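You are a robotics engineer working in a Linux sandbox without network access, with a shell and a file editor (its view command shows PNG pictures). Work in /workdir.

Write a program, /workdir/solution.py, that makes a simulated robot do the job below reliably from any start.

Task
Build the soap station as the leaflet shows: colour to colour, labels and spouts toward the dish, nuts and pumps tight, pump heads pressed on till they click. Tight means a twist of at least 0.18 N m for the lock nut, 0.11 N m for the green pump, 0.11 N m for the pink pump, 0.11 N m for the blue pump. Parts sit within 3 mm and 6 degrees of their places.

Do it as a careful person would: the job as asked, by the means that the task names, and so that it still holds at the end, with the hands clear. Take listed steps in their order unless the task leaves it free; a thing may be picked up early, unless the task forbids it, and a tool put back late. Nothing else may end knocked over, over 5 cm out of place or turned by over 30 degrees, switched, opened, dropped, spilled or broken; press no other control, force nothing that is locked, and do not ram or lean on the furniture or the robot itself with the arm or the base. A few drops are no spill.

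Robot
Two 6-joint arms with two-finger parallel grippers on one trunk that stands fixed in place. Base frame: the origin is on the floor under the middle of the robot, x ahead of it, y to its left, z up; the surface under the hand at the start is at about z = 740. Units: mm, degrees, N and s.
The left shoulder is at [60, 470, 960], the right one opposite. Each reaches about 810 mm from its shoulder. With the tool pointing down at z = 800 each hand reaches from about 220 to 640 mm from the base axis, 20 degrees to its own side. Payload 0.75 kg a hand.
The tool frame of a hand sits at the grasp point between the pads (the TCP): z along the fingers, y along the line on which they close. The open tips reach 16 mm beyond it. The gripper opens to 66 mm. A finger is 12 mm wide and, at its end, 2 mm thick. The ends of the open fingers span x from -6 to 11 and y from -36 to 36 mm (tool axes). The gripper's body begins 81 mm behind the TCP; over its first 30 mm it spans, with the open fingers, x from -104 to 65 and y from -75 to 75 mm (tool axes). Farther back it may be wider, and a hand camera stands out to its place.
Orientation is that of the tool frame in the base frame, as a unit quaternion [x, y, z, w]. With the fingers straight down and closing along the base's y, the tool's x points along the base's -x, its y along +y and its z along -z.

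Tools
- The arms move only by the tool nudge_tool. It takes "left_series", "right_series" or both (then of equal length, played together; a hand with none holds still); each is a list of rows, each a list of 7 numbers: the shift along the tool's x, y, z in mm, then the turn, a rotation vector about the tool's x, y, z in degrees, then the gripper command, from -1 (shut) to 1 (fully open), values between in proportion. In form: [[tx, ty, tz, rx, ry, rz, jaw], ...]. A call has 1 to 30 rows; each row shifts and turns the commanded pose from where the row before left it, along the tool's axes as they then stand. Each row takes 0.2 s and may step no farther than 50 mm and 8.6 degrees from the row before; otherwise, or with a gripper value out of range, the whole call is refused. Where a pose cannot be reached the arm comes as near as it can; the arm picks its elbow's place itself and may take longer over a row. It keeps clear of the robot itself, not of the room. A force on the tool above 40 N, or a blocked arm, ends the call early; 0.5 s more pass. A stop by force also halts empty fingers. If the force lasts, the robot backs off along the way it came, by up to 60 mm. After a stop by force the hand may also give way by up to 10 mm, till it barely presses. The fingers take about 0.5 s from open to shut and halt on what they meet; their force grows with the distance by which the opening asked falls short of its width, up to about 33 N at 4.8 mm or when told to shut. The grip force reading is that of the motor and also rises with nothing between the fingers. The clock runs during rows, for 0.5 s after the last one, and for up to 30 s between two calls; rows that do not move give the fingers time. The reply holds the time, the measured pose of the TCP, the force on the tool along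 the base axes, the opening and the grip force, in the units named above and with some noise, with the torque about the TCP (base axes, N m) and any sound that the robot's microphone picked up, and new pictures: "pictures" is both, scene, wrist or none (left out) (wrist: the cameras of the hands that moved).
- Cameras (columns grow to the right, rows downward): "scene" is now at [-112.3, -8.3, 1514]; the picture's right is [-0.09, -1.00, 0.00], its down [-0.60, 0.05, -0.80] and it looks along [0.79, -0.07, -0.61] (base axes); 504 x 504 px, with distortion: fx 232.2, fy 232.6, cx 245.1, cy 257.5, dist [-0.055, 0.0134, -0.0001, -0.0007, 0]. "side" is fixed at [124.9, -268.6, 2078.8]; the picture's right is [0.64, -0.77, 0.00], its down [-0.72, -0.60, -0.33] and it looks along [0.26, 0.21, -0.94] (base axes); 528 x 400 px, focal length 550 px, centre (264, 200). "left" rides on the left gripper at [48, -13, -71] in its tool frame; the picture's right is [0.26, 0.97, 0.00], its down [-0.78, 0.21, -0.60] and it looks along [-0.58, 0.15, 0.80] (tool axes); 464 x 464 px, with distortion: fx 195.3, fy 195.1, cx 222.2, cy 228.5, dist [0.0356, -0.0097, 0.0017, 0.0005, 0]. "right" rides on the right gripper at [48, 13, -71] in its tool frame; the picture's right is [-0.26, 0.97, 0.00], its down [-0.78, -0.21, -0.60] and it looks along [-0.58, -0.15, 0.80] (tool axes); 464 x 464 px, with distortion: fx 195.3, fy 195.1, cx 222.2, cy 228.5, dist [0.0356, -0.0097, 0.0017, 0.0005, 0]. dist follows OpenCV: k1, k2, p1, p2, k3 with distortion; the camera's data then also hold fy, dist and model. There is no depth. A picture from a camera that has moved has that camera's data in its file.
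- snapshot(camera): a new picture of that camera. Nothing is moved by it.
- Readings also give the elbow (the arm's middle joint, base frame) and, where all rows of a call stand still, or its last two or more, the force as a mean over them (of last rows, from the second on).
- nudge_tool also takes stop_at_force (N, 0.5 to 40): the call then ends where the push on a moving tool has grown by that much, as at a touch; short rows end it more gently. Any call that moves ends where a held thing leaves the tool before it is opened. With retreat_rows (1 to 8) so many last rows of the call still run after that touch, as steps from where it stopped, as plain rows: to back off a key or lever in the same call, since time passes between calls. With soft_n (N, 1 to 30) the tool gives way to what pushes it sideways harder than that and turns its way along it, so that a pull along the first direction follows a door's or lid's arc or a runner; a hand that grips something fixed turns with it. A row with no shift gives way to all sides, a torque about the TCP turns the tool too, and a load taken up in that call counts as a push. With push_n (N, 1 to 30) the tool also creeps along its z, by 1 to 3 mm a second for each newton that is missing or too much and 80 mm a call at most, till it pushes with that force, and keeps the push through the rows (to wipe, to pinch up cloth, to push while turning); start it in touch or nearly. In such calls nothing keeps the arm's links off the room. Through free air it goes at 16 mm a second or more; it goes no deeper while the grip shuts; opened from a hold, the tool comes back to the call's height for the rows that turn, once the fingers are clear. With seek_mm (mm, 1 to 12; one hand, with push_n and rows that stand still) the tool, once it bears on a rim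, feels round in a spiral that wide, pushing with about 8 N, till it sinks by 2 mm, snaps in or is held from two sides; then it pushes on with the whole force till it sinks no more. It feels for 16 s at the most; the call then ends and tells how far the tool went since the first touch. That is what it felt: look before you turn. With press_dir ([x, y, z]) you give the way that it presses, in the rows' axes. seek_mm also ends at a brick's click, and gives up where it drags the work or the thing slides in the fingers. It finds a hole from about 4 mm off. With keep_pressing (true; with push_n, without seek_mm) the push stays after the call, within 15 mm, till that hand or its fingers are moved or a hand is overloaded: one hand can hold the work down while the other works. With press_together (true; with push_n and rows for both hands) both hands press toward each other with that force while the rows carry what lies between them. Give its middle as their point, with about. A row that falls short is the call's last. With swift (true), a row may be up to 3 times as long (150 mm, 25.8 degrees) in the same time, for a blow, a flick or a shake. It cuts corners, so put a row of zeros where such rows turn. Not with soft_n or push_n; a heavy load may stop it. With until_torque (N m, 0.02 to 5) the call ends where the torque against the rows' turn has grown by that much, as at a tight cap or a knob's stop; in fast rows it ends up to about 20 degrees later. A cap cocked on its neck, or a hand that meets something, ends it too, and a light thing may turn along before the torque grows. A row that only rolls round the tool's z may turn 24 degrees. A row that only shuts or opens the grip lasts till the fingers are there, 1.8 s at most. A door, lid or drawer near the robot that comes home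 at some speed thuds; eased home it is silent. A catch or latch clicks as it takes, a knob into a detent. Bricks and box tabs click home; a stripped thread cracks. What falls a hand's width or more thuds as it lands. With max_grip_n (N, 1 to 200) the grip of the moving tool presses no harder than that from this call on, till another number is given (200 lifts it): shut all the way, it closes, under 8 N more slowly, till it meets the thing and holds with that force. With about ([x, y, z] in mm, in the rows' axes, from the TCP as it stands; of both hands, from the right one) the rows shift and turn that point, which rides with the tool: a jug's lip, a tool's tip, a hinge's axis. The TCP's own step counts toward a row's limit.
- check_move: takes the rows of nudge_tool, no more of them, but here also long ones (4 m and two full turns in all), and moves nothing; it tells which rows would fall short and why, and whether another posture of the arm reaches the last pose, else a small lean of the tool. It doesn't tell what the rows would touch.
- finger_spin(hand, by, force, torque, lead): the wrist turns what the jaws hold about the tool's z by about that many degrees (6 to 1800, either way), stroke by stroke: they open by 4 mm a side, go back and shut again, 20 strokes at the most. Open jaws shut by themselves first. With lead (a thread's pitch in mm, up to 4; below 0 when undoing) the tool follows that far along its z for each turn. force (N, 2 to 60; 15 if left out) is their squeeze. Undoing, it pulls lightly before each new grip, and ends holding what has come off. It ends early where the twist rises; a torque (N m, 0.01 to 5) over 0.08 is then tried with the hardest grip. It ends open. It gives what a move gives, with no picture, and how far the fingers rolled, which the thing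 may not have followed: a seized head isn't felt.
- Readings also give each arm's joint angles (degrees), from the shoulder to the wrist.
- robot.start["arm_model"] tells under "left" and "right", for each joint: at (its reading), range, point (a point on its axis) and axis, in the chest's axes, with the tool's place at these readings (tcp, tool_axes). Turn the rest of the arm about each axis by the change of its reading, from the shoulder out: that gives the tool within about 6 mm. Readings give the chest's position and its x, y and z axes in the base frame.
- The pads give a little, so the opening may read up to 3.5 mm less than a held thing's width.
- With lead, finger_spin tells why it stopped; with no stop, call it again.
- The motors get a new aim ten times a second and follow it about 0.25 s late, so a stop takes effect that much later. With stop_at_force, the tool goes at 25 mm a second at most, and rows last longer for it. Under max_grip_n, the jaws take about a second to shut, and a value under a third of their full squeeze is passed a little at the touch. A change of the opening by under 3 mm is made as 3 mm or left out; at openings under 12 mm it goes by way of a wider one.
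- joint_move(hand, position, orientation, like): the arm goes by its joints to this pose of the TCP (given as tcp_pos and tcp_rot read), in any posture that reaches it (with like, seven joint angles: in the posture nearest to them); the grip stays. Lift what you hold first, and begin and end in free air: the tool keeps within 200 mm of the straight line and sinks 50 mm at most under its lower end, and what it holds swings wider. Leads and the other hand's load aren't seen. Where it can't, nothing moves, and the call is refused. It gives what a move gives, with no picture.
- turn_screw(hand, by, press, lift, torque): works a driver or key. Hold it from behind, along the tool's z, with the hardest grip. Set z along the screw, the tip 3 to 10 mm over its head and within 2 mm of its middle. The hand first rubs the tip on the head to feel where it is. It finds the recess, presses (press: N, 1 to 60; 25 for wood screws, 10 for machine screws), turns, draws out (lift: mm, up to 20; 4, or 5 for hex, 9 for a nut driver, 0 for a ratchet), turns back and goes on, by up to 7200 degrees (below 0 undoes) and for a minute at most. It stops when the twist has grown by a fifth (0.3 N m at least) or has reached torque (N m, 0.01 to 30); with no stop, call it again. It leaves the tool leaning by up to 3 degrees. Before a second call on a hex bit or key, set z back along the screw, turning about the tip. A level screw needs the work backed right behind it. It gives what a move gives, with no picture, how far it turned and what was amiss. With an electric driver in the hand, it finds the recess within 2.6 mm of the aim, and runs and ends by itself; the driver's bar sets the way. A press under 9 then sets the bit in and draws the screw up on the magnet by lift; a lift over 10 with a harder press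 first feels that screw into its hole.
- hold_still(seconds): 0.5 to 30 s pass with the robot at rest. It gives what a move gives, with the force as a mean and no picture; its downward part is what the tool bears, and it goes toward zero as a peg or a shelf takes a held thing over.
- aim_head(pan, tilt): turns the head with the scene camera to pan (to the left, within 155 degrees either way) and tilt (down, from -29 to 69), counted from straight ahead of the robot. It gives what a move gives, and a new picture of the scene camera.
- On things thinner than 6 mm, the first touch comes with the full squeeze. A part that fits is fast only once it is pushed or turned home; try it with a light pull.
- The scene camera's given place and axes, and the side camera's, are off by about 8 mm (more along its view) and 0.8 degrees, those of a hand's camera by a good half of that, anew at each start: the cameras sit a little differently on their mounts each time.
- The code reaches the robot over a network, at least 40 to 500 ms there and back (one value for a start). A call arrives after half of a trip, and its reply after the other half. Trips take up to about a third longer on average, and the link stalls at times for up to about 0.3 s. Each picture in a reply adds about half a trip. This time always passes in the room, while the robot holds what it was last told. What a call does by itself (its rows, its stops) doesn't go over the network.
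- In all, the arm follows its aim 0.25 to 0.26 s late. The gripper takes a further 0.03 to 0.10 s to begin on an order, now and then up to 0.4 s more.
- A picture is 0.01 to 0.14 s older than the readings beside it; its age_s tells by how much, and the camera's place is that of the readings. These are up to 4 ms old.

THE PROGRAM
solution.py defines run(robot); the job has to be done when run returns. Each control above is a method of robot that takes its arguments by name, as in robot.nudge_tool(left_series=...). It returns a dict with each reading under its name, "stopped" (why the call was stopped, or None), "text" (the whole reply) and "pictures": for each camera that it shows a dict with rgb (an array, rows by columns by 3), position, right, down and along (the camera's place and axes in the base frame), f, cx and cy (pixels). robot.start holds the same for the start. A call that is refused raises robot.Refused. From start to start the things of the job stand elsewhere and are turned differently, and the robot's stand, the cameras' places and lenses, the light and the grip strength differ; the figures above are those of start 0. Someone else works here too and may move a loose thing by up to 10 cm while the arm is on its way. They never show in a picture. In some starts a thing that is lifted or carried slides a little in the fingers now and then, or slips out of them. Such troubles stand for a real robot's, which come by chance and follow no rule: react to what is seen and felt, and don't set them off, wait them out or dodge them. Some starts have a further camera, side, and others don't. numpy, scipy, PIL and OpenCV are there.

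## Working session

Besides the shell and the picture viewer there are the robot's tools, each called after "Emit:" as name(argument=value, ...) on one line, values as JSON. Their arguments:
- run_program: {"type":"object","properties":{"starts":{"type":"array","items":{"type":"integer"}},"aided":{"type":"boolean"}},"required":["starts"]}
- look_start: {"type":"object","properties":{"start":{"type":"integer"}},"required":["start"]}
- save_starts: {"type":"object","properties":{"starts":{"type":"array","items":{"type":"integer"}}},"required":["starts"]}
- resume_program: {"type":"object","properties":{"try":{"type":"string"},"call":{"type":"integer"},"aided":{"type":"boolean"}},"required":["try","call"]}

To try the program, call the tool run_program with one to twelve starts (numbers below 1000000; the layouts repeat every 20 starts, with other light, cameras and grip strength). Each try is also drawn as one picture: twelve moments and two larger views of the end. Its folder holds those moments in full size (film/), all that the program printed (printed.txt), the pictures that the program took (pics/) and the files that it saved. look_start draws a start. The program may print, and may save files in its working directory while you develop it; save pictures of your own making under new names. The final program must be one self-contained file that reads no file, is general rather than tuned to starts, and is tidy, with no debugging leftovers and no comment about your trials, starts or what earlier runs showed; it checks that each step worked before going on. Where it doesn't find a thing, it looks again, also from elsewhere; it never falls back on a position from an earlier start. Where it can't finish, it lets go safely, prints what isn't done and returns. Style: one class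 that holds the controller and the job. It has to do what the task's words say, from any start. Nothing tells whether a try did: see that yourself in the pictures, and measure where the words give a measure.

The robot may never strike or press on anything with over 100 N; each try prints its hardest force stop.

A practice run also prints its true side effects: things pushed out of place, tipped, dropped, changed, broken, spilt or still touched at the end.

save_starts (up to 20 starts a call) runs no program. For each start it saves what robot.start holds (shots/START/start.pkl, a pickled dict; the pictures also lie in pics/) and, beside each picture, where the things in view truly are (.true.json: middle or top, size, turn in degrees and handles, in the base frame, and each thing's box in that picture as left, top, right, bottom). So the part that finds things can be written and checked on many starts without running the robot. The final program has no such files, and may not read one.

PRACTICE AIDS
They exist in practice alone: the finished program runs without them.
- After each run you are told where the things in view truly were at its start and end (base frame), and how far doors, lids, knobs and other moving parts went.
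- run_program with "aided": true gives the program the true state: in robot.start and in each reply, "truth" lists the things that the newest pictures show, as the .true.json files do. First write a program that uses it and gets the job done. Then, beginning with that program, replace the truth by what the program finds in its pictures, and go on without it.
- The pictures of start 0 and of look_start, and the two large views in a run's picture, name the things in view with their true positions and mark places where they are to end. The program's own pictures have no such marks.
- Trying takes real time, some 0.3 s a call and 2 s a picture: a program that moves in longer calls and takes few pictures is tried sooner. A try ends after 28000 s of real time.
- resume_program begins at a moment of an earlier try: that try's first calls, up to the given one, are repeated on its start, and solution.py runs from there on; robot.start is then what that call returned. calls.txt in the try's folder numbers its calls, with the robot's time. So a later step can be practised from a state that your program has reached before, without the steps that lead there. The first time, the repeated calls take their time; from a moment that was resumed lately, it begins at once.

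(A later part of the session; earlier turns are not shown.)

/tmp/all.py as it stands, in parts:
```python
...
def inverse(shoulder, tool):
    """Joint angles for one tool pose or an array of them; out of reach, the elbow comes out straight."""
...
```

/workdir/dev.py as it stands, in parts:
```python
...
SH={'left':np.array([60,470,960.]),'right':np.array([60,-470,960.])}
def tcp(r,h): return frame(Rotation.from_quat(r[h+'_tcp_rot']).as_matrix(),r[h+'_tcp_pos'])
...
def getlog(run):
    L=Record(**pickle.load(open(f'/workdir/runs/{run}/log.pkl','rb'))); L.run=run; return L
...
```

```bash
cd /workdir && cat dev.py; echo ------; cat tr.py; echo -----; cat t33.py; echo -----; cat t34.py; echo ----; cat t30.py; echo ----; cat t31.py; ls runs | tail -20
```

```text
import glob
open('/tmp/all.py','w').write('\n'.join(open(_f).read() for _f in sorted(glob.glob('/workdir/src/[a-z]_*.py')))); exec(compile(open('/tmp/all.py').read(),'/tmp/all.py','exec'))
import pickle, json, time
from tools import load, truth, save, sheet, zoom, pic
np.set_printoptions(precision=2,suppress=True,linewidth=200)
SH={'left':np.array([60,470,960.]),'right':np.array([60,-470,960.])}
def tcp(r,h): return frame(Rotation.from_quat(r[h+'_tcp_rot']).as_matrix(),r[h+'_tcp_pos'])
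def draw(view,items,k=3,crop=True,behind=(),size=None):
    S=[project_edges(view,m,p,behind) for m,p in items]; S=[s for s in S if s is not None]
    im=cv2.resize(view.rgb.clip(0,255).astype('uint8'),None,fx=k,fy=k,interpolation=cv2.INTER_CUBIC)
    for s in S:
        o,pl=find_edges(view,s,2)
        for (u,v),a,b in zip(s.uv,o,pl):
            cv2.circle(im,(int((u+.5)*k),int((v+.5)*k)),1,(0,255,255) if b>.2 and abs(a)<1 else (255,0,0),-1)
    if crop and S:
        uv=np.vstack([s.uv for s in S]); c=(uv.min(0)+uv.max(0))/2; r=(uv.max(0)-uv.min(0)).max()/2+12
        im=cv2.getRectSubPix(im,(int(2*r*k),int(2*r*k)),tuple(float(x) for x in (c*k).round()))
    if size: im=cv2.resize(im,(size,size),interpolation=cv2.INTER_AREA if im.shape[0]>size else cv2.INTER_CUBIC)
    return im
def darkmask(view):
    m=(blurred(view,1).max(2)<62).astype('uint8'); m=cv2.morphologyEx(m,cv2.MORPH_OPEN,np.ones((7,7)))
    view.covered=cv2.dilate(m,np.ones((9,9))).astype('float32')
from scipy.optimize import least_squares
from scipy.spatial import cKDTree
import inspect
def refine_dims(fn,names,obs,rounds=3,fixed={},bias=True):
    """obs: list of [view,pose,cov,behind]; poses are refitted (prior: the given pose), dims updated"""
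    g={k:p.default for k,p in inspect.signature(fn).parameters.items()}; g.update(fixed)
    for it in range(rounds):
        M=fn(**g); Ms=[fn(**{**g,k:g[k]+.002}) for k in names]
        n=len(names)+1; H=np.eye(n)*.05; b=np.zeros(n); rms=[]
        if not bias: H[-1,-1]=1e9
        for v,T,cov,beh in obs:
            f=fit_pose(v,M,T,cov,beh,search=False); s=project_edges(v,M,f.pose,beh)
            if s is None: continue
            o,pl=find_edges(v,s,2.5); w=2*s.weight*pl/(1+(o/.9)**2)**2
            A=np.einsum('ni,nij->nj',s.normal,s.motion); B=[]
            for m in Ms:
                P=visible_edges(m,inv(f.pose)[:3,3])[0]; d,i=cKDTree(P).query(s.points)
                B.append(np.where(d<.02,np.einsum('nj,nj->n',A[:,:3],P[i]-s.points)/.002,0))
            B=np.array(B+[(s.cue[:,3]==0)*np.sign(s.cue[:,:3].sum(1).round(3))]).T
            Pi=inv(cov+1e-8*np.eye(6)); away=untwist(inv(T)@f.pose)
            Haa=inv((A.T*w)@A+Pi); Hab=(A.T*w)@B
            H+=(B.T*w)@B-Hab.T@Haa@Hab; b+=B.T@(w*o)-Hab.T@Haa@(A.T@(w*o)-Pi@away); rms.append(np.sqrt((w*o*o).sum()/w.sum()))
        d=np.linalg.solve(H,b); sd=np.sqrt(np.diag(inv(H)))
        for k,x in zip(names,d): g[k]+=x
        print(' '.join('%s=%.2f(%.2f)'%(k,g[k],e) for k,e in zip(names,sd)),'bias %.2f'%d[-1],'rms %.2f'%np.mean(rms))
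    return g
def getlog(run):
    L=Record(**pickle.load(open(f'/workdir/runs/{run}/log.pkl','rb'))); L.run=run; return L
def picture(L,call,cam):
    p=dict(L.calls[call-1][2]['pictures'][cam]); k=sum(1 for c in L.calls[call:] if isinstance(c[2],dict) and cam in c[2]['pictures']); f=sorted(glob.glob(f'/workdir/runs/{L.run}/pics/*_{cam}.png'))[-1-k]
    p['rgb']=cv2.imread(f)[...,::-1]; assert p['rgb'].sum()==p['sum'],f
    return p
def fitview(L,f):
    v=make_view(picture(L,f['call'],f['arm'])); v.arm=Record(width=f['width'],mount=f['mount']); SoapStation.cover(None,v); v.pose=f['cam']; return v
def others(f,name):
    return [(model_of(n),inv(f['cam'])@p) for n,p in f['world'].items() if n!=name]
def show(run,calls,name='a',cols=3,k=1.4,only=None):
    L=getlog(run); ims=[]
    for c in calls:
        F=[f for f in L.fits if f['call']==c]
        if not F:
            cam=list(L.calls[c-1][2]['pictures'])[0]; ims.append(cv2.resize(picture(L,c,cam)['rgb'].copy(),(int(464*k),)*2)); continue
        v=fitview(L,F[-1]); im=cv2.resize(v.rgb.clip(0,255).astype('uint8'),None,fx=k,fy=k,interpolation=cv2.INTER_CUBIC)
        for f in {f['name']:f for f in F}.values():
            if f['name']=='fingers' or only is not None and f['name'] not in only: continue
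            s=project_edges(v,model_of(f['name']),f['pose'],others(f,f['name']))
            if s is None: continue
            o,pl=find_edges(v,s,2)
            for (u,w),a,b in zip(s.uv,o,pl): cv2.circle(im,(int((u+.5)*k),int((w+.5)*k)),1 if k>1.3 else 0,((0,255,255) if f['good'] else (255,255,0)) if b>.2 and abs(a)<1 else (255,0,0),-1)
        cv2.drawContours(im,cv2.findContours(cv2.resize((v.covered>.5).astype('uint8'),im.shape[:2]),0,1)[0],-1,(160,120,0),1)
        ims.append(im)
    sheet(name,ims,cols,1,True,calls)

exec(compile(open('/workdir/dev_tail.py').read(),'dev_tail.py','exec'))
def offline(run,cls=None):
    L=getlog(run); job=(cls or Dev)(Record(start=L.start)); return L,job
def views_of(L,job,first=0,last=9999):
    for i,(n,a,r) in enumerate(L.calls):
        if not isinstance(r,dict) or not first<=i+1<=last or 'time_s' not in r: continue
        job.read(r)
        for arm in job.arms:
            if arm.name in r['pictures']:
                v=make_view(picture(L,i+1,arm.name)); v.arm=arm; v.q=arm.q; v.call=i+1; v.width=arm.width; job.cover(v)
                job.renew(job.jitter,(.2,.2,.2,.08,.08,.08)); job.loosen(arm.slot[:6],.015); yield v
def closeups(run,items,cols=4,size=330,name='a'):
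    """items: (call, thing)"""
    L=getlog(run); ims=[]
    for c,n in items:
        f=[f for f in L.fits if f['call']==c and f['name']==n][-1]; v=fitview(L,f)
        ims.append(draw(v,[(model_of(n),f['pose'])],3,True,others(f,n),size))
    sheet(name,ims,cols,1,True,[c for c,n in items])
------
import sys,re
run=sys.argv[1]; a=int(sys.argv[2]) if len(sys.argv)>2 else 0; b=int(sys.argv[3]) if len(sys.argv)>3 else 99999; mode=sys.argv[4] if len(sys.argv)>4 else ''
out=[]
for l in open(f'/workdir/runs/{run}/trace.txt'):
    w=l.split()
    if not w: continue
    if not w[0].isdigit(): out.append(l.rstrip()[:160]); continue
    if not a<=int(w[0])<=b or 'stops so far' in l: continue
    t=' '.join(w[2:]); t=re.sub(r'-?\d+\.\d*(e-?\d+)?',lambda m:('%.2f'%float(m[0]) if 'share' in t[:m.start()][-7:] or 'torque' in t or 'twist' in t else '%.1f'%float(m[0])).replace('.0 ',' '),t); t=re.sub(r'-?0\.0\b','0',t).replace('[ ','[').replace(' ]',']'); t=re.sub(r'\.0\b','',t)
    if w[2]=='fit' and (' ok ' in t and 'f' not in mode or 'fingers' in t): continue
    if w[2] in('locate','label') and int(w[0])<30: continue
    if 's' in mode and w[2] not in ('TROUBLE','STOPPED','truth','relay','drag','plan','twist','confirm','REFUSED','cpu','locate'): continue
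    if w[2]=='sunk' and 'v' not in mode: out[-1]+=' >'+t[5:].strip('[]').split()[2]; continue
    if w[2]=='lag' and 'v' not in mode: out[-1]+=' '+t[4:]; continue
    if w[2]=='roll' and 'v' not in mode: out[-1]+=' %s:%s'%(w[3].split('.')[0],w[5][:4]); continue
    out.append(w[0]+' '+t[:150])
print('\n'.join(out))
-----
# batch calibration residuals over the stand fits of a log
from dev import *
import sys
from scipy.optimize import least_squares
run=sys.argv[1]; last=int(sys.argv[2]); L,job=offline(run)
F=[f for f in L.fits if f['name']=='stand' and f['good'] and f['call']<=last and f['share']>.8]
def gravity(q):
    Fr=links(ORIGIN,q); return np.array([link[:3,ax]@np.cross(Fr[6][:3,2]*(1 if j>2 else .3)+Fr[2][:3,2]*(j<=2)*.6+Fr[1][:3,2]*(j<=1),-Z) for j,(link,ax) in enumerate(zip(Fr,AXES))])
for arm in job.arms:
    G=[f for f in F if f['arm']==arm.name]; S0=G[-1]['world']['stand']
    def res(x,flex,show=False):
        out=[]
        for f in G:
            cam=arm.base@forward(ORIGIN,f['q']+x[:6]+flex*x[18:]*gravity(f['q']))@arm.mount@twist(x[6:12]); e=untwist(inv(f['pose'])@inv(cam)@S0@twist(x[12:18]))
            if show: print(f['call'],e.round(1),np.sqrt(np.diag(f['cov'])).round(1)[:3],f['q'].round())
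            out.append(np.linalg.solve(np.linalg.cholesky(f['cov']+spread((.3,)*3+(.1,)*3)),e))
        return np.r_[np.concatenate(out),x/np.r_[ARM_ERRORS[:12],20,20,8,1,1,3,[1]*6]]
    for flex in (0,1):
        r=least_squares(res,np.zeros(24),args=(flex,)); print(arm.name,len(G),'flex',flex,'chi2 %.0f'%(2*r.cost),r.x.round(1))
    if len(sys.argv)>3: res(r.x,1,True)
-----
from dev import *
import sys
def state(run,call,cls=Dev):
    L=getlog(run); job=cls.__new__(cls); job.robot=None; job.restore(L.states[call]); return job
def culprit(job,arm,tool,width,thing):
    out=[]
    for n,t in job.things.items():
        if t is thing: continue
        P=place(job.pose_of(t),t.model.skin); fr=[arm.base@l for l in links(ORIGIN,job.joints_for(arm,tool)+arm.offset)]
        for part,B in (('fingers',hand_at(tool,width+8)[:2]),('palm',hand_at(tool,width+8)[2:]),('forearm',[(FOREARM_BODY,fr[3])]),('way',[b for z in (15,40,70) for b in hand_at(withdrawn(tool,z),width+8)])):
            g=gap_to(P,B,6)
            if g<5: out.append('%s-%s %.1f'%(part,n,g))
    return out
def explain(job,step,top=8):
    T=job.things; d=T[step.name]; out=[]
    for arm in job.arms:
        for g in d.kind.grips:
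            for yaw in range(0,360,d.model.period or 45):
                goal=T['stand'].pose@step.seat@turn(Z,yaw)
                c=job.awkwardness(arm,(d.pose@g.pose)[None],d.kind.lift)[0],job.awkwardness(arm,(goal@g.pose)[None],job.headroom(d))[0]
                if sum(c)<12: out.append((sum(c)+g.cost,arm,g,goal,c))
    for c,arm,g,goal,cs in sorted(out,key=lambda o:o[0])[:top]: print(arm.name,g.tilt,g.pose[:2,3].round(),np.round(cs,1),culprit(job,arm,d.pose@g.pose,g.width,d),culprit(job,arm,goal@g.pose,g.width,d))
if __name__=='__main__':
    job=state('025_start122',60); job.things['stand'].pose=upright(407.1,80.6,740,88.1); explain(job,job.pending()[0])
    job=state('025_start128',56); job.things['stand'].pose=upright(488.4,78.9,740,-90.5); explain(job,job.pending()[0])
    job=state('025_start128',434); job.things['stand'].pose=upright(506,77.5,740,90); explain(job,job.pending()[0])
----
from dev import *
import sys
class Off(Dev):
    def look_round(self,*a,**k): note('LOOK ROUND'); return []
    def make_room(self,a): pass
def offl(n):
    L=getlog(f'024_start{n}')
    reply=dict(L.calls[2][2]); reply['pictures']={'scene':picture(L,3,'scene')}
    job=Off(Record(start=L.start,aim_head=lambda **k:reply)); stand=job.find_stand(); V=[]
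    for v in views_of(L,job):
        job.see_fingers(v); job.see(v,stand,.6); V.append(v)
    job.survey=lambda: job.find_parts([Record(spot=stand.pose[:3,3]+(0,275*s,22),views=W,near=W[6:]) for s,W in ((1,V[:11]),(-1,V[11:]))])
    job.checkpoint=lambda l:None; job.prepare(); del job.survey, job.checkpoint; job.checkpoint('x'); return LOG.states[0]
if __name__=='__main__':
    pickle.dump({n:offl(n) for n in [101,102,103,106,108,110,111,113,116,119]},open('/tmp/states.pkl','wb'))
----
from t30 import *
ST=pickle.load(open('/tmp/states.pkl','rb'))
class Dry(Off):
    """teleports things instead of moving"""
    def drag_stand(self,goal): note('drag to',untwist(goal)[[0,1,5]]); self.things['stand'].pose=goal
    def fetch(self,thing,way):
        arm=way.arm; arm.q=self.joints_for(arm,self.pose_of(thing)@way.grip.pose); arm.width=way.grip.width
        tool=self.pose_of(arm); note('   tool z',tool[:3,2],'y',tool[:3,1],'q',arm.q.round(0))
        self.assume(thing,arm,inv(way.grip.pose),np.ones(6)); arm.held=thing; self.lift(arm); return arm
    def slide(self,arm,goal,*a,**k): arm.q=self.joints_for(arm,goal)
    def follow(self,arm,path,*a,**k): arm.q=path[-1]
    def see(self,*a): pass
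    def inspect(self,*a): pass
    def lower(self,*a): pass
    def release(self,arm,parent,pose,sig): self.assume(arm.held,parent,pose,sig); arm.held=None
    def seat(self,arm,hosts):
        t=arm.held; self.travel(arm,shift(z=self.headroom(t))@self.pose_of(self.things['stand'])@t.seat@inv(t.pose)); self.release(arm,self.things['stand'],t.seat,np.ones(6))
    def screw(self,t): t.twist=1
    def press(self,t): t.clicked=True
for n in map(int,sys.argv[1:]):
    job=Dry.__new__(Dry); job.robot=None; job.restore(ST[n]); LOG.lines=[]; t0=time.process_time()
    for k in range(30):
        if not job.pending(): break
        job.pending()[0].tries+=1
        try: job.advance()
        except Trouble as e: note('TROUBLE',e); break
    print(n,'cpu %.0f'%(time.process_time()-t0),'left',len(job.pending()))
    L=[l[11:] for l in LOG.lines]
    for i,l in enumerate(L):
        if l.startswith('   tool'): continue
        if l.startswith('plan') and float(l.split()[-3])<4 and not (i+2<len(L) and L[i+2].startswith('lift')): continue
        print('  ',l[:110], L[i+1] if l.startswith(('plan','relay')) else '')
018_start14
019_start14
020_start14
021_start14
022_start14
023_start14
024_start101
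024_start102
024_start103
024_start106
024_start108
024_start110
024_start111
024_start113
024_start116
024_start119
025_start121
025_start122
025_start128
025_start134
```

```bash
cd /workdir && cat jt.py; python - <<'E'
from dev import *
L=getlog('025_start128')
for c in range(36,50):
    n,a,r=L.calls[c-1]
    h='left' if 'left_series' in a else 'right'
    print(c,h,len(a[h+'_series']),inverse(SH[h],tcp(r,h)).round(1),r[h+'_tcp_pos'],r[h+'_force'],r[h+'_grip_width'],r['stopped'])
E
python tr.py 025_start128 25 60
```

```text
from dev import *
import sys
def joints(run,hyp=1):
    L=getlog(run); out=[]; cmd={h:tcp(L.start,h) for h in SH}; q={h:inverse(SH[h],cmd[h]) for h in SH}
    for h in SH:
        if hyp: cmd[h]=forward(SH[h],q[h]-sag(q[h]))
        if hyp==2: cmd[h][:3,:3]=np.diag([-1,1,-1])
    for i,(n,a,r) in enumerate(L.calls):
        if not isinstance(r,dict) or n!='nudge_tool': continue
        for h in SH:
            if h+'_series' not in a: continue
            a0=inverse(SH[h],cmd[h])
            for row in a[h+'_series']: cmd[h]=cmd[h]@twist(np.array(row[:6]))
            q1=inverse(SH[h],tcp(r,h)); a1=inverse(SH[h],cmd[h])
            out.append(Record(call=i+1,h=h,q=q1,dq=q1-q[h],da=a1-a0,gap=a1-q1,stopped=r['stopped'],rows=len(a[h+'_series']),opts=[k for k in a if k not in('pictures',h+'_series')],f=r[h+'_force'])); q[h]=q1
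            if r['stopped'] or 'seek_mm' in a: cmd[h]=tcp(r,h)
    return out
if __name__=='__main__':
    for o in joints(sys.argv[1]):
        if int(sys.argv[2])<=o.call<=int(sys.argv[3]): print(o.call,o.h[0],'da',o.da.round(2),'dq',o.dq.round(2),'gap',o.gap.round(2),np.round(o.f))
    print(o.q)
36 left 2 [-34.3  69.2  39.3 -11.2  50.9  28.1] [573.3, 83.8, 789.3] [-7.1, 4.9, -1.7] 65.9 None
37 left 2 [-34.3  69.2  39.2 -10.9  51.5  28. ] [572.3, 85.1, 789.2] [-0.6, -0.1, -0.7] 65.9 None
38 left 4 [-34.2  70.2  39.1 -10.9  50.8  28.2] [572.5, 86.0, 779.0] [-3.1, 1.5, 6.9] 65.9 None
39 left 2 [-34.3  70.3  38.9 -10.9  50.9  28. ] [572.2, 85.0, 779.1] [-8.1, 5.2, 6.9] 59.8 None
40 left 21 [-43.8  78.9  21.8  14.2  64.4 -47.6] [557.7, 53.7, 775.6] [-13.9, 14.7, 5.5] 66.1 None
41 left 3 [-43.2  78.2  23.   13.3  63.4 -48.9] [560.5, 56.4, 776.9] [17.2, -18.6, -3.7] 65.7 None
42 left 3 [-43.1  78.3  22.8  13.2  63.5 -49.2] [561.0, 56.9, 776.7] [8.1, -13.9, 6.8] 65.7 None
43 left 3 [-43.1  78.2  23.   13.2  63.4 -49.2] [560.9, 57.0, 776.7] [-1.2, -4.2, 7.6] 65.7 None
44 left 3 [-43.1  78.2  23.   13.2  63.4 -49.2] [560.9, 57.0, 776.7] [-1.4, -4.6, 6.1] 65.7 None
45 left 3 [-43.1  78.   23.3  13.1  63.1 -49. ] [560.9, 57.1, 776.7] [-6.7, 0.2, 7.5] 65.7 None
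46 left 4 [-43.1  78.2  23.   13.1  63.3 -49. ] [561.0, 56.7, 776.8] [12.7, -12.6, 4.3] 65.5 None
47 left 2 [-43.   78.   23.2  12.9  63.2 -49.4] [560.9, 56.8, 777.1] [-15.8, 15.2, 2.1] 66.1 None
48 left 9 [-42.7  77.4  23.8  11.7  64.7 -49.2] [556.3, 61.3, 778.0] [-19.9, 18.4, 2.2] 65.9 stopped in row 5 (left hand): the force on the tool passed its limit at 40 N (the readings are from after the stop); the commanded pose is now the measured one
49 left 4 [-42.7  77.4  24.   11.8  64.1 -49.3] [558.4, 60.9, 778.4] [3.6, -2.6, -8.2] 65.9 None
26 ===== surveyed
26 drag left 20 59.7 20 of 51 [600.3 105.6 740 0.2 -0.1 123.7] [489.2 77.5 740 0 0 -90]
39 gripped stand 59.8 of 59.7 [0.8 -0.2 -2.8 -0.1 -0.3 -0.3] [5 5.8 0] [2.3 3.1 0] [1.8 2.6 0] [1.9 2.5 0] [1.9 2.5 0]
48 STOPPED nudge_tool stopped in row 5 (left hand): the force on the tool passed its limit at 40 N (the readings are from after the stop); the commanded 
48 TROUBLE the left arm was stopped: stopped in row 5 (left hand): the force on the tool passed its limit at 40 N (the readings are from after the stop);
52 fit stand SLID share 0.92 n 365 off 2.9 [3.1 -4.2 0.1 -0.2 0 -13.7]
56 ===== put dish
56 truth drip dish [-3.6 202 4 -169]
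56 drag left 30 11.1 36 of 36 [556.3 102.9 739.8 0 0 168.7] [489.2 77.5 740 0 0 -90]
```

```bash
cd /workdir && ls -la /tmp/states.pkl && (python t31.py 101 102 103 106 108 > /tmp/d1.txt 2>&1 & python t31.py 110 111 113 116 119 > /tmp/d2.txt 2>&1; wait; cat /tmp/d1.txt /tmp/d2.txt | cut -c1-150)
```

```text
-rw-r--r-- 1 agent agent 2934695 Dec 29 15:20 /tmp/states.pkl
101 cpu 23 left 0
   drag to [357.36  50.65  90.  ] 
   relay blue pump 3.298016612794596 left 70 [513.22 373.5  759.   -50.13  79.51  50.13]    tool z [ 0.02 -0.55 -0.84] y [-0.86  0.41 -0.29] q [ 14.  
   lift [60.62 35.    0.  ] 14.73696522496007 
   plan blue pump 1.9771312309516151 left -40    tool z [-0.33 -0.69 -0.64] y [ 0.9  -0.43 -0.  ] q [  5.  69.  57. -37.  87. 135.]
   lift [0. 0. 0.] 16.0 
102 cpu 17 left 0
   plan grid 5.461191874147626 right 40    tool z [ 0.64  0.   -0.77] y [-0.01  1.   -0.  ] q [ 51.  44. 104. -79.  31. 122.]
   drag to [408.66  82.5   90.  ] 
   plan nut 2 5.1784918852647 right 50    tool z [ 0.56 -0.48 -0.67] y [0.71 0.7  0.08] q [ 48.  69.  55. -52.  68. 121.]
   relay blue pump 2.615619793866534 left -90 [547.11 381.57 759.   -67.46  70.43  67.46]    tool z [-0.  0. -1.] y [-0.77  0.63  0.  ] q [-11.  56.  
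   lift [0. 0. 0.] 16.0 
   plan blue pump 2.13360854099345 left -50    tool z [-0.03 -0.64 -0.77] y [ 1.   -0.04 -0.  ] q [  6.  60.  69. -45.  64. 123.]
   lift [0. 0. 0.] 16.0 
103 cpu 11 left 0
   drag to [494.72  29.13 -90.  ] 
   drag to [494.72  29.13  90.  ] 
   plan nut 2 5.468093651211211 right 50    tool z [ 0.38  0.66 -0.64] y [-0.87  0.5  -0.  ] q [ 19.  71.  52.  67.  35. -92.]
   drag to [549.72 128.13   0.  ] 
106 cpu 14 left 0
   drag to [412.57 117.34 -90.  ] 
   plan grid 4.2640740508264106 right 40    tool z [ 0.64 -0.   -0.77] y [0. 1. 0.] q [ 56.  49.  93. -70.  36. 112.]
   drag to [412.57 117.34  90.  ] 
   drag to [412.57 171.34 -90.  ] 
   plan blue pump 3.5741214578355565 left 50    tool z [ 0.12  0.66 -0.74] y [ 0.86 -0.44 -0.26] q [-18.  60.  71.  51.  64.  78.]
   lift [17.5  30.31  0.  ] 13.054585820423862 
108 cpu 13 left 0
   drag to [487.89  76.43 -90.  ] 
   plan grid 4.856158600699896 right 40    tool z [ 0.64 -0.   -0.77] y [0. 1. 0.] q [ 40.  52.  85. -65.  28. 106.]
   drag to [504.89  76.43  90.  ] 
   plan bar 4.686187859072029 right -40    tool z [ 0.64 -0.   -0.77] y [-0. -1. -0.] q [ 31.  49.  93. -80.  21. -65.]
   drag to [504.89  94.43 -90.  ] 
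   drag to [504.89 130.43  90.  ] 
110 cpu 17 left 0
   plan nut 1 4.649333021842888 left 20    tool z [ 0.09 -0.33 -0.94] y [0.97 0.26 0.  ] q [-50.  75.  32. -13.  54.  31.]
   plan pink head 4.061361360978228 left -10    tool z [-0.02  0.17 -0.98] y [1.   0.09 0.  ] q [-15.  23. 137.  19.  24.  52.]
111 cpu 18 left 0
   drag to [495.32  77.23 -90.  ] 
   plan dish 4.094847888655828 right 40    tool z [ 0.64 -0.   -0.77] y [0. 1. 0.] q [ 48.  60.  69. -57.  35.  93.]
   plan grid 5.1907200492724535 right 40    tool z [ 0.64 -0.05 -0.77] y [0.07 1.   0.  ] q [ 42.  54.  80. -63.  31. 100.]
   drag to [512.32  77.23  90.  ] 
   plan bar 5.20812563592462 right -40    tool z [ 0.64 -0.   -0.77] y [-0. -1. -0.] q [ 33.  49.  93. -84.  20. -69.]
   drag to [512.32 122.23 -90.  ] 
   drag to [495.32 122.23  90.  ] 
   relay green pump 5.882091496888657 left 90 [613.09 431.24 759.   -78.84  62.56  78.84]    tool z [ 0.  0. -1.] y [-0.51  0.86 -0.  ] q [ -9.  66.  
   lift [60.62 35.    0.  ] 15.096473701853132 
   plan green pump 3.3403536764072013 left 50    tool z [-0.05 -0.67 -0.74] y [-0.94 -0.22  0.26] q [ 11.  76.  38. -39.  83. -85.]
   lift [0. 0. 0.] 15.999999999999844 
   plan green head 4.3993560234185125 left -10    tool z [ 0.02 -0.17 -0.98] y [-1.   -0.09 -0.  ] q [ -16.   46.   89.  -12.   43. -101.]
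113 cpu 15 left 0
   drag to [365.59 -22.6  -90.  ] 
   plan blue head 4.458426567835939 left 40    tool z [ 0.41  0.49 -0.77] y [-0.77  0.64  0.  ] q [ -54.   40.  118.   54.   50. -153.]
116 cpu 18 left 0
   drag to [360.35 134.94 -90.  ] 
   plan bar 4.181056362151027 right -40    tool z [ 0.64 -0.   -0.77] y [-0. -1. -0.] q [ 53.  41. 112. -89.  31. -48.]
   relay blue pump 2.563760411763695 left -90 [498.8  422.54 759.   -67.46  70.43  67.46]    tool z [-0.  0. -1.] y [-0.74  0.68  0.  ] q [ -9.  45.  
   lift [0. 0. 0.] 15.999999999999687 
   plan blue pump 2.090827258250505 left 50    tool z [-0.03 -0.64 -0.77] y [-1.    0.04  0.  ] q [ 12.  55.  82. -40.  64. -51.]
   lift [0. 0. 0.] 15.999999999999687 
119 cpu 26 left 0
   drag to [349.86  52.9   90.  ] 
   relay green pump 6.238609286170524 left 80 [489.45 342.99 759.   -33.23  85.48  33.23]    tool z [-0.52 -0.   -0.85] y [ 0.82  0.29 -0.5 ] q [-23. 
   lift [35.  0.  0.] 15.649999999999872 
   plan green pump 1.8879561373638576 left 50    tool z [-0.47 -0.43 -0.77] y [-0.68  0.74 -0.  ] q [ -3.  68.  53. -25.  90. -40.]
   lift [0. 0. 0.] 15.999999999999844 
```

```bash
cd /workdir && cat ed.py t28.py; python - <<'E'
from dev import *
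import collections
S=collections.defaultdict(list)
for run in ['025_start128','025_start122','025_start134','025_start121']:
    for l in open(f'runs/{run}/trace.txt'):
        w=l.split()
        if len(w)>4 and w[2]=='fit':
            i=w.index('share'); S[' '.join(w[3:i-1]).replace('green ','').replace('pink ','').replace('blue ',''),w[i-1]].append((float(w[i+1]),float(w[i+3]),float(w[i+5])))
for k,v in sorted(S.items()): v=np.array(v); print(k,len(v),'share',np.percentile(v[:,0],[5,25,50,90]),'n',np.percentile(v[:,1],[5,50,90]),'off',np.percentile(v[:,2],[50,90]))
E
```

```text
def sub(f,a,b,n=1):
    s=open('/workdir/src/'+f).read(); assert s.count(a)>=1,(f,a); open('/workdir/src/'+f,'w').write(s.replace(a,b) if n==0 else s.replace(a,b,n))
def between(f,a,b,new):
    s=open('/workdir/src/'+f).read(); i=s.index(a); j=s.index(b,i+1) if b else len(s); open('/workdir/src/'+f,'w').write(s[:i]+new+s[j:])
from dev import *
from sv import STARTS
import sys
class Off(Dev):
    def look_round(self,*a,**k): note('LOOK ROUND'); return []
    def make_room(self,a): pass
    def obstacles(self,*b): return SoapStation.obstacles(self,*b)
for n in (STARTS if len(sys.argv)<2 else map(int,sys.argv[1:])):
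    t0=time.process_time(); L=getlog(f'024_start{n}'); LOG.lines=[]
    reply=dict(L.calls[2][2]); reply['pictures']={'scene':picture(L,3,'scene')}
    job=Off(Record(start=L.start,aim_head=lambda **k:reply)); stand=job.find_stand(); V=[]
    for v in views_of(L,job):
        job.see_fingers(v); job.see(v,stand,.6); V.append(v)
    sides=[Record(spot=stand.pose[:3,3]+(0,275*s,22),views=W,near=W[6:]) for s,W in ((1,V[:11]),(-1,V[11:]))]
    try: job.find_parts(sides)
    except Trouble as e: note(e)
    D=pickle.load(open('/tmp/views.pkl','rb'))[n]; err=[]
    for k,t in job.things.items():
        tr=D.true.get({'bottle tray':'left tray','parts tray':'right tray'}.get(k,k))
        if k[:3]=='nut': tr=min((D.true['nut 1'],D.true['nut 2']),key=lambda x:norm(x-t.pose))
        if tr is not None and t.pose[2,2]>.9:
            e=untwist(inv(D.true['stand'])@tr)[:3]-untwist(inv(stand.pose)@t.pose)[:3]; y=wrap(yaw_of(t.pose)-yaw_of(tr),t.model.period or 1)
            if norm(e)>5 or abs(y)>3: err.append((k,e.round(1),round(y)))
    print(n,job.pockets,'cpu %.1f'%(time.process_time()-t0),err)
    print('   BAD',sum('BAD' in l for l in LOG.lines),[l.split('locate ')[1][:28] for l in LOG.lines if 'locate' in l and ('tray' in l or 'leaf' in l)],[l for l in LOG.lines if 'LOOK' in l or 'found' in l])
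    if len(sys.argv)>1: print('\n'.join(LOG.lines))
    print('   z',' '.join('%s %.1f'%(l.split('locate ')[1].split(' share')[0][-9:],float(l.split('[')[1].split()[2])) for l in LOG.lines[-24:] if 'locate' in l and 'leaf' not in l and 'pink' not in l and 'blue' not in l))
('bar', 'ok') 8 share [0.86 0.99 1.   1.  ] n [238.7 257.  288. ] off [0.8  1.16]
('bottle', 'BAD') 20 share [0.16 0.18 0.2  0.23] n [11.  14.5 18.6] off [0.7  1.34]
('bottle', 'SLID') 1 share [0.87 0.87 0.87 0.87] n [84. 84. 84.] off [1.3 1.3]
('bottle', 'ok') 41 share [0.59 0.67 0.73 0.84] n [41. 74. 90.] off [0.7 1.3]
('dish', 'SLID') 8 share [0.66 0.78 0.93 0.96] n [49.85 68.   76.2 ] off [1.3  2.98]
('dish', 'ok') 73 share [0.65 0.86 0.94 1.  ] n [42.6 69.  94.8] off [1.1 2. ]
('fingers', 'BAD') 1 share [0.59 0.59 0.59 0.59] n [79. 79. 79.] off [0.4 0.4]
('fingers', 'ok') 87 share [0.78 0.88 0.95 0.99] n [106.3 129.  134. ] off [0.3  0.84]
('grid', 'BAD') 12 share [0.19 0.25 0.3  0.42] n [32.45 47.5  66.7 ] off [2.2  3.58]
('grid', 'SLID') 7 share [0.68 0.69 0.71 0.79] n [ 99.3 106.  128.6] off [2.1  2.84]
('grid', 'ok') 46 share [0.59 0.68 0.88 0.96] n [ 78.5 106.5 161. ] off [0.9 2.3]
('stand', 'BAD') 3 share [0.78 0.88 1.   1.  ] n [12.1 13.  13. ] off [1.1  1.98]
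('stand', 'SLID') 27 share [0.88 0.91 0.94 0.98] n [154.1 385.  453.4] off [1.8  3.18]
('stand', 'ok') 399 share [0.81 0.9  0.95 0.98] n [109. 351. 445.] off [1.  1.7]
```

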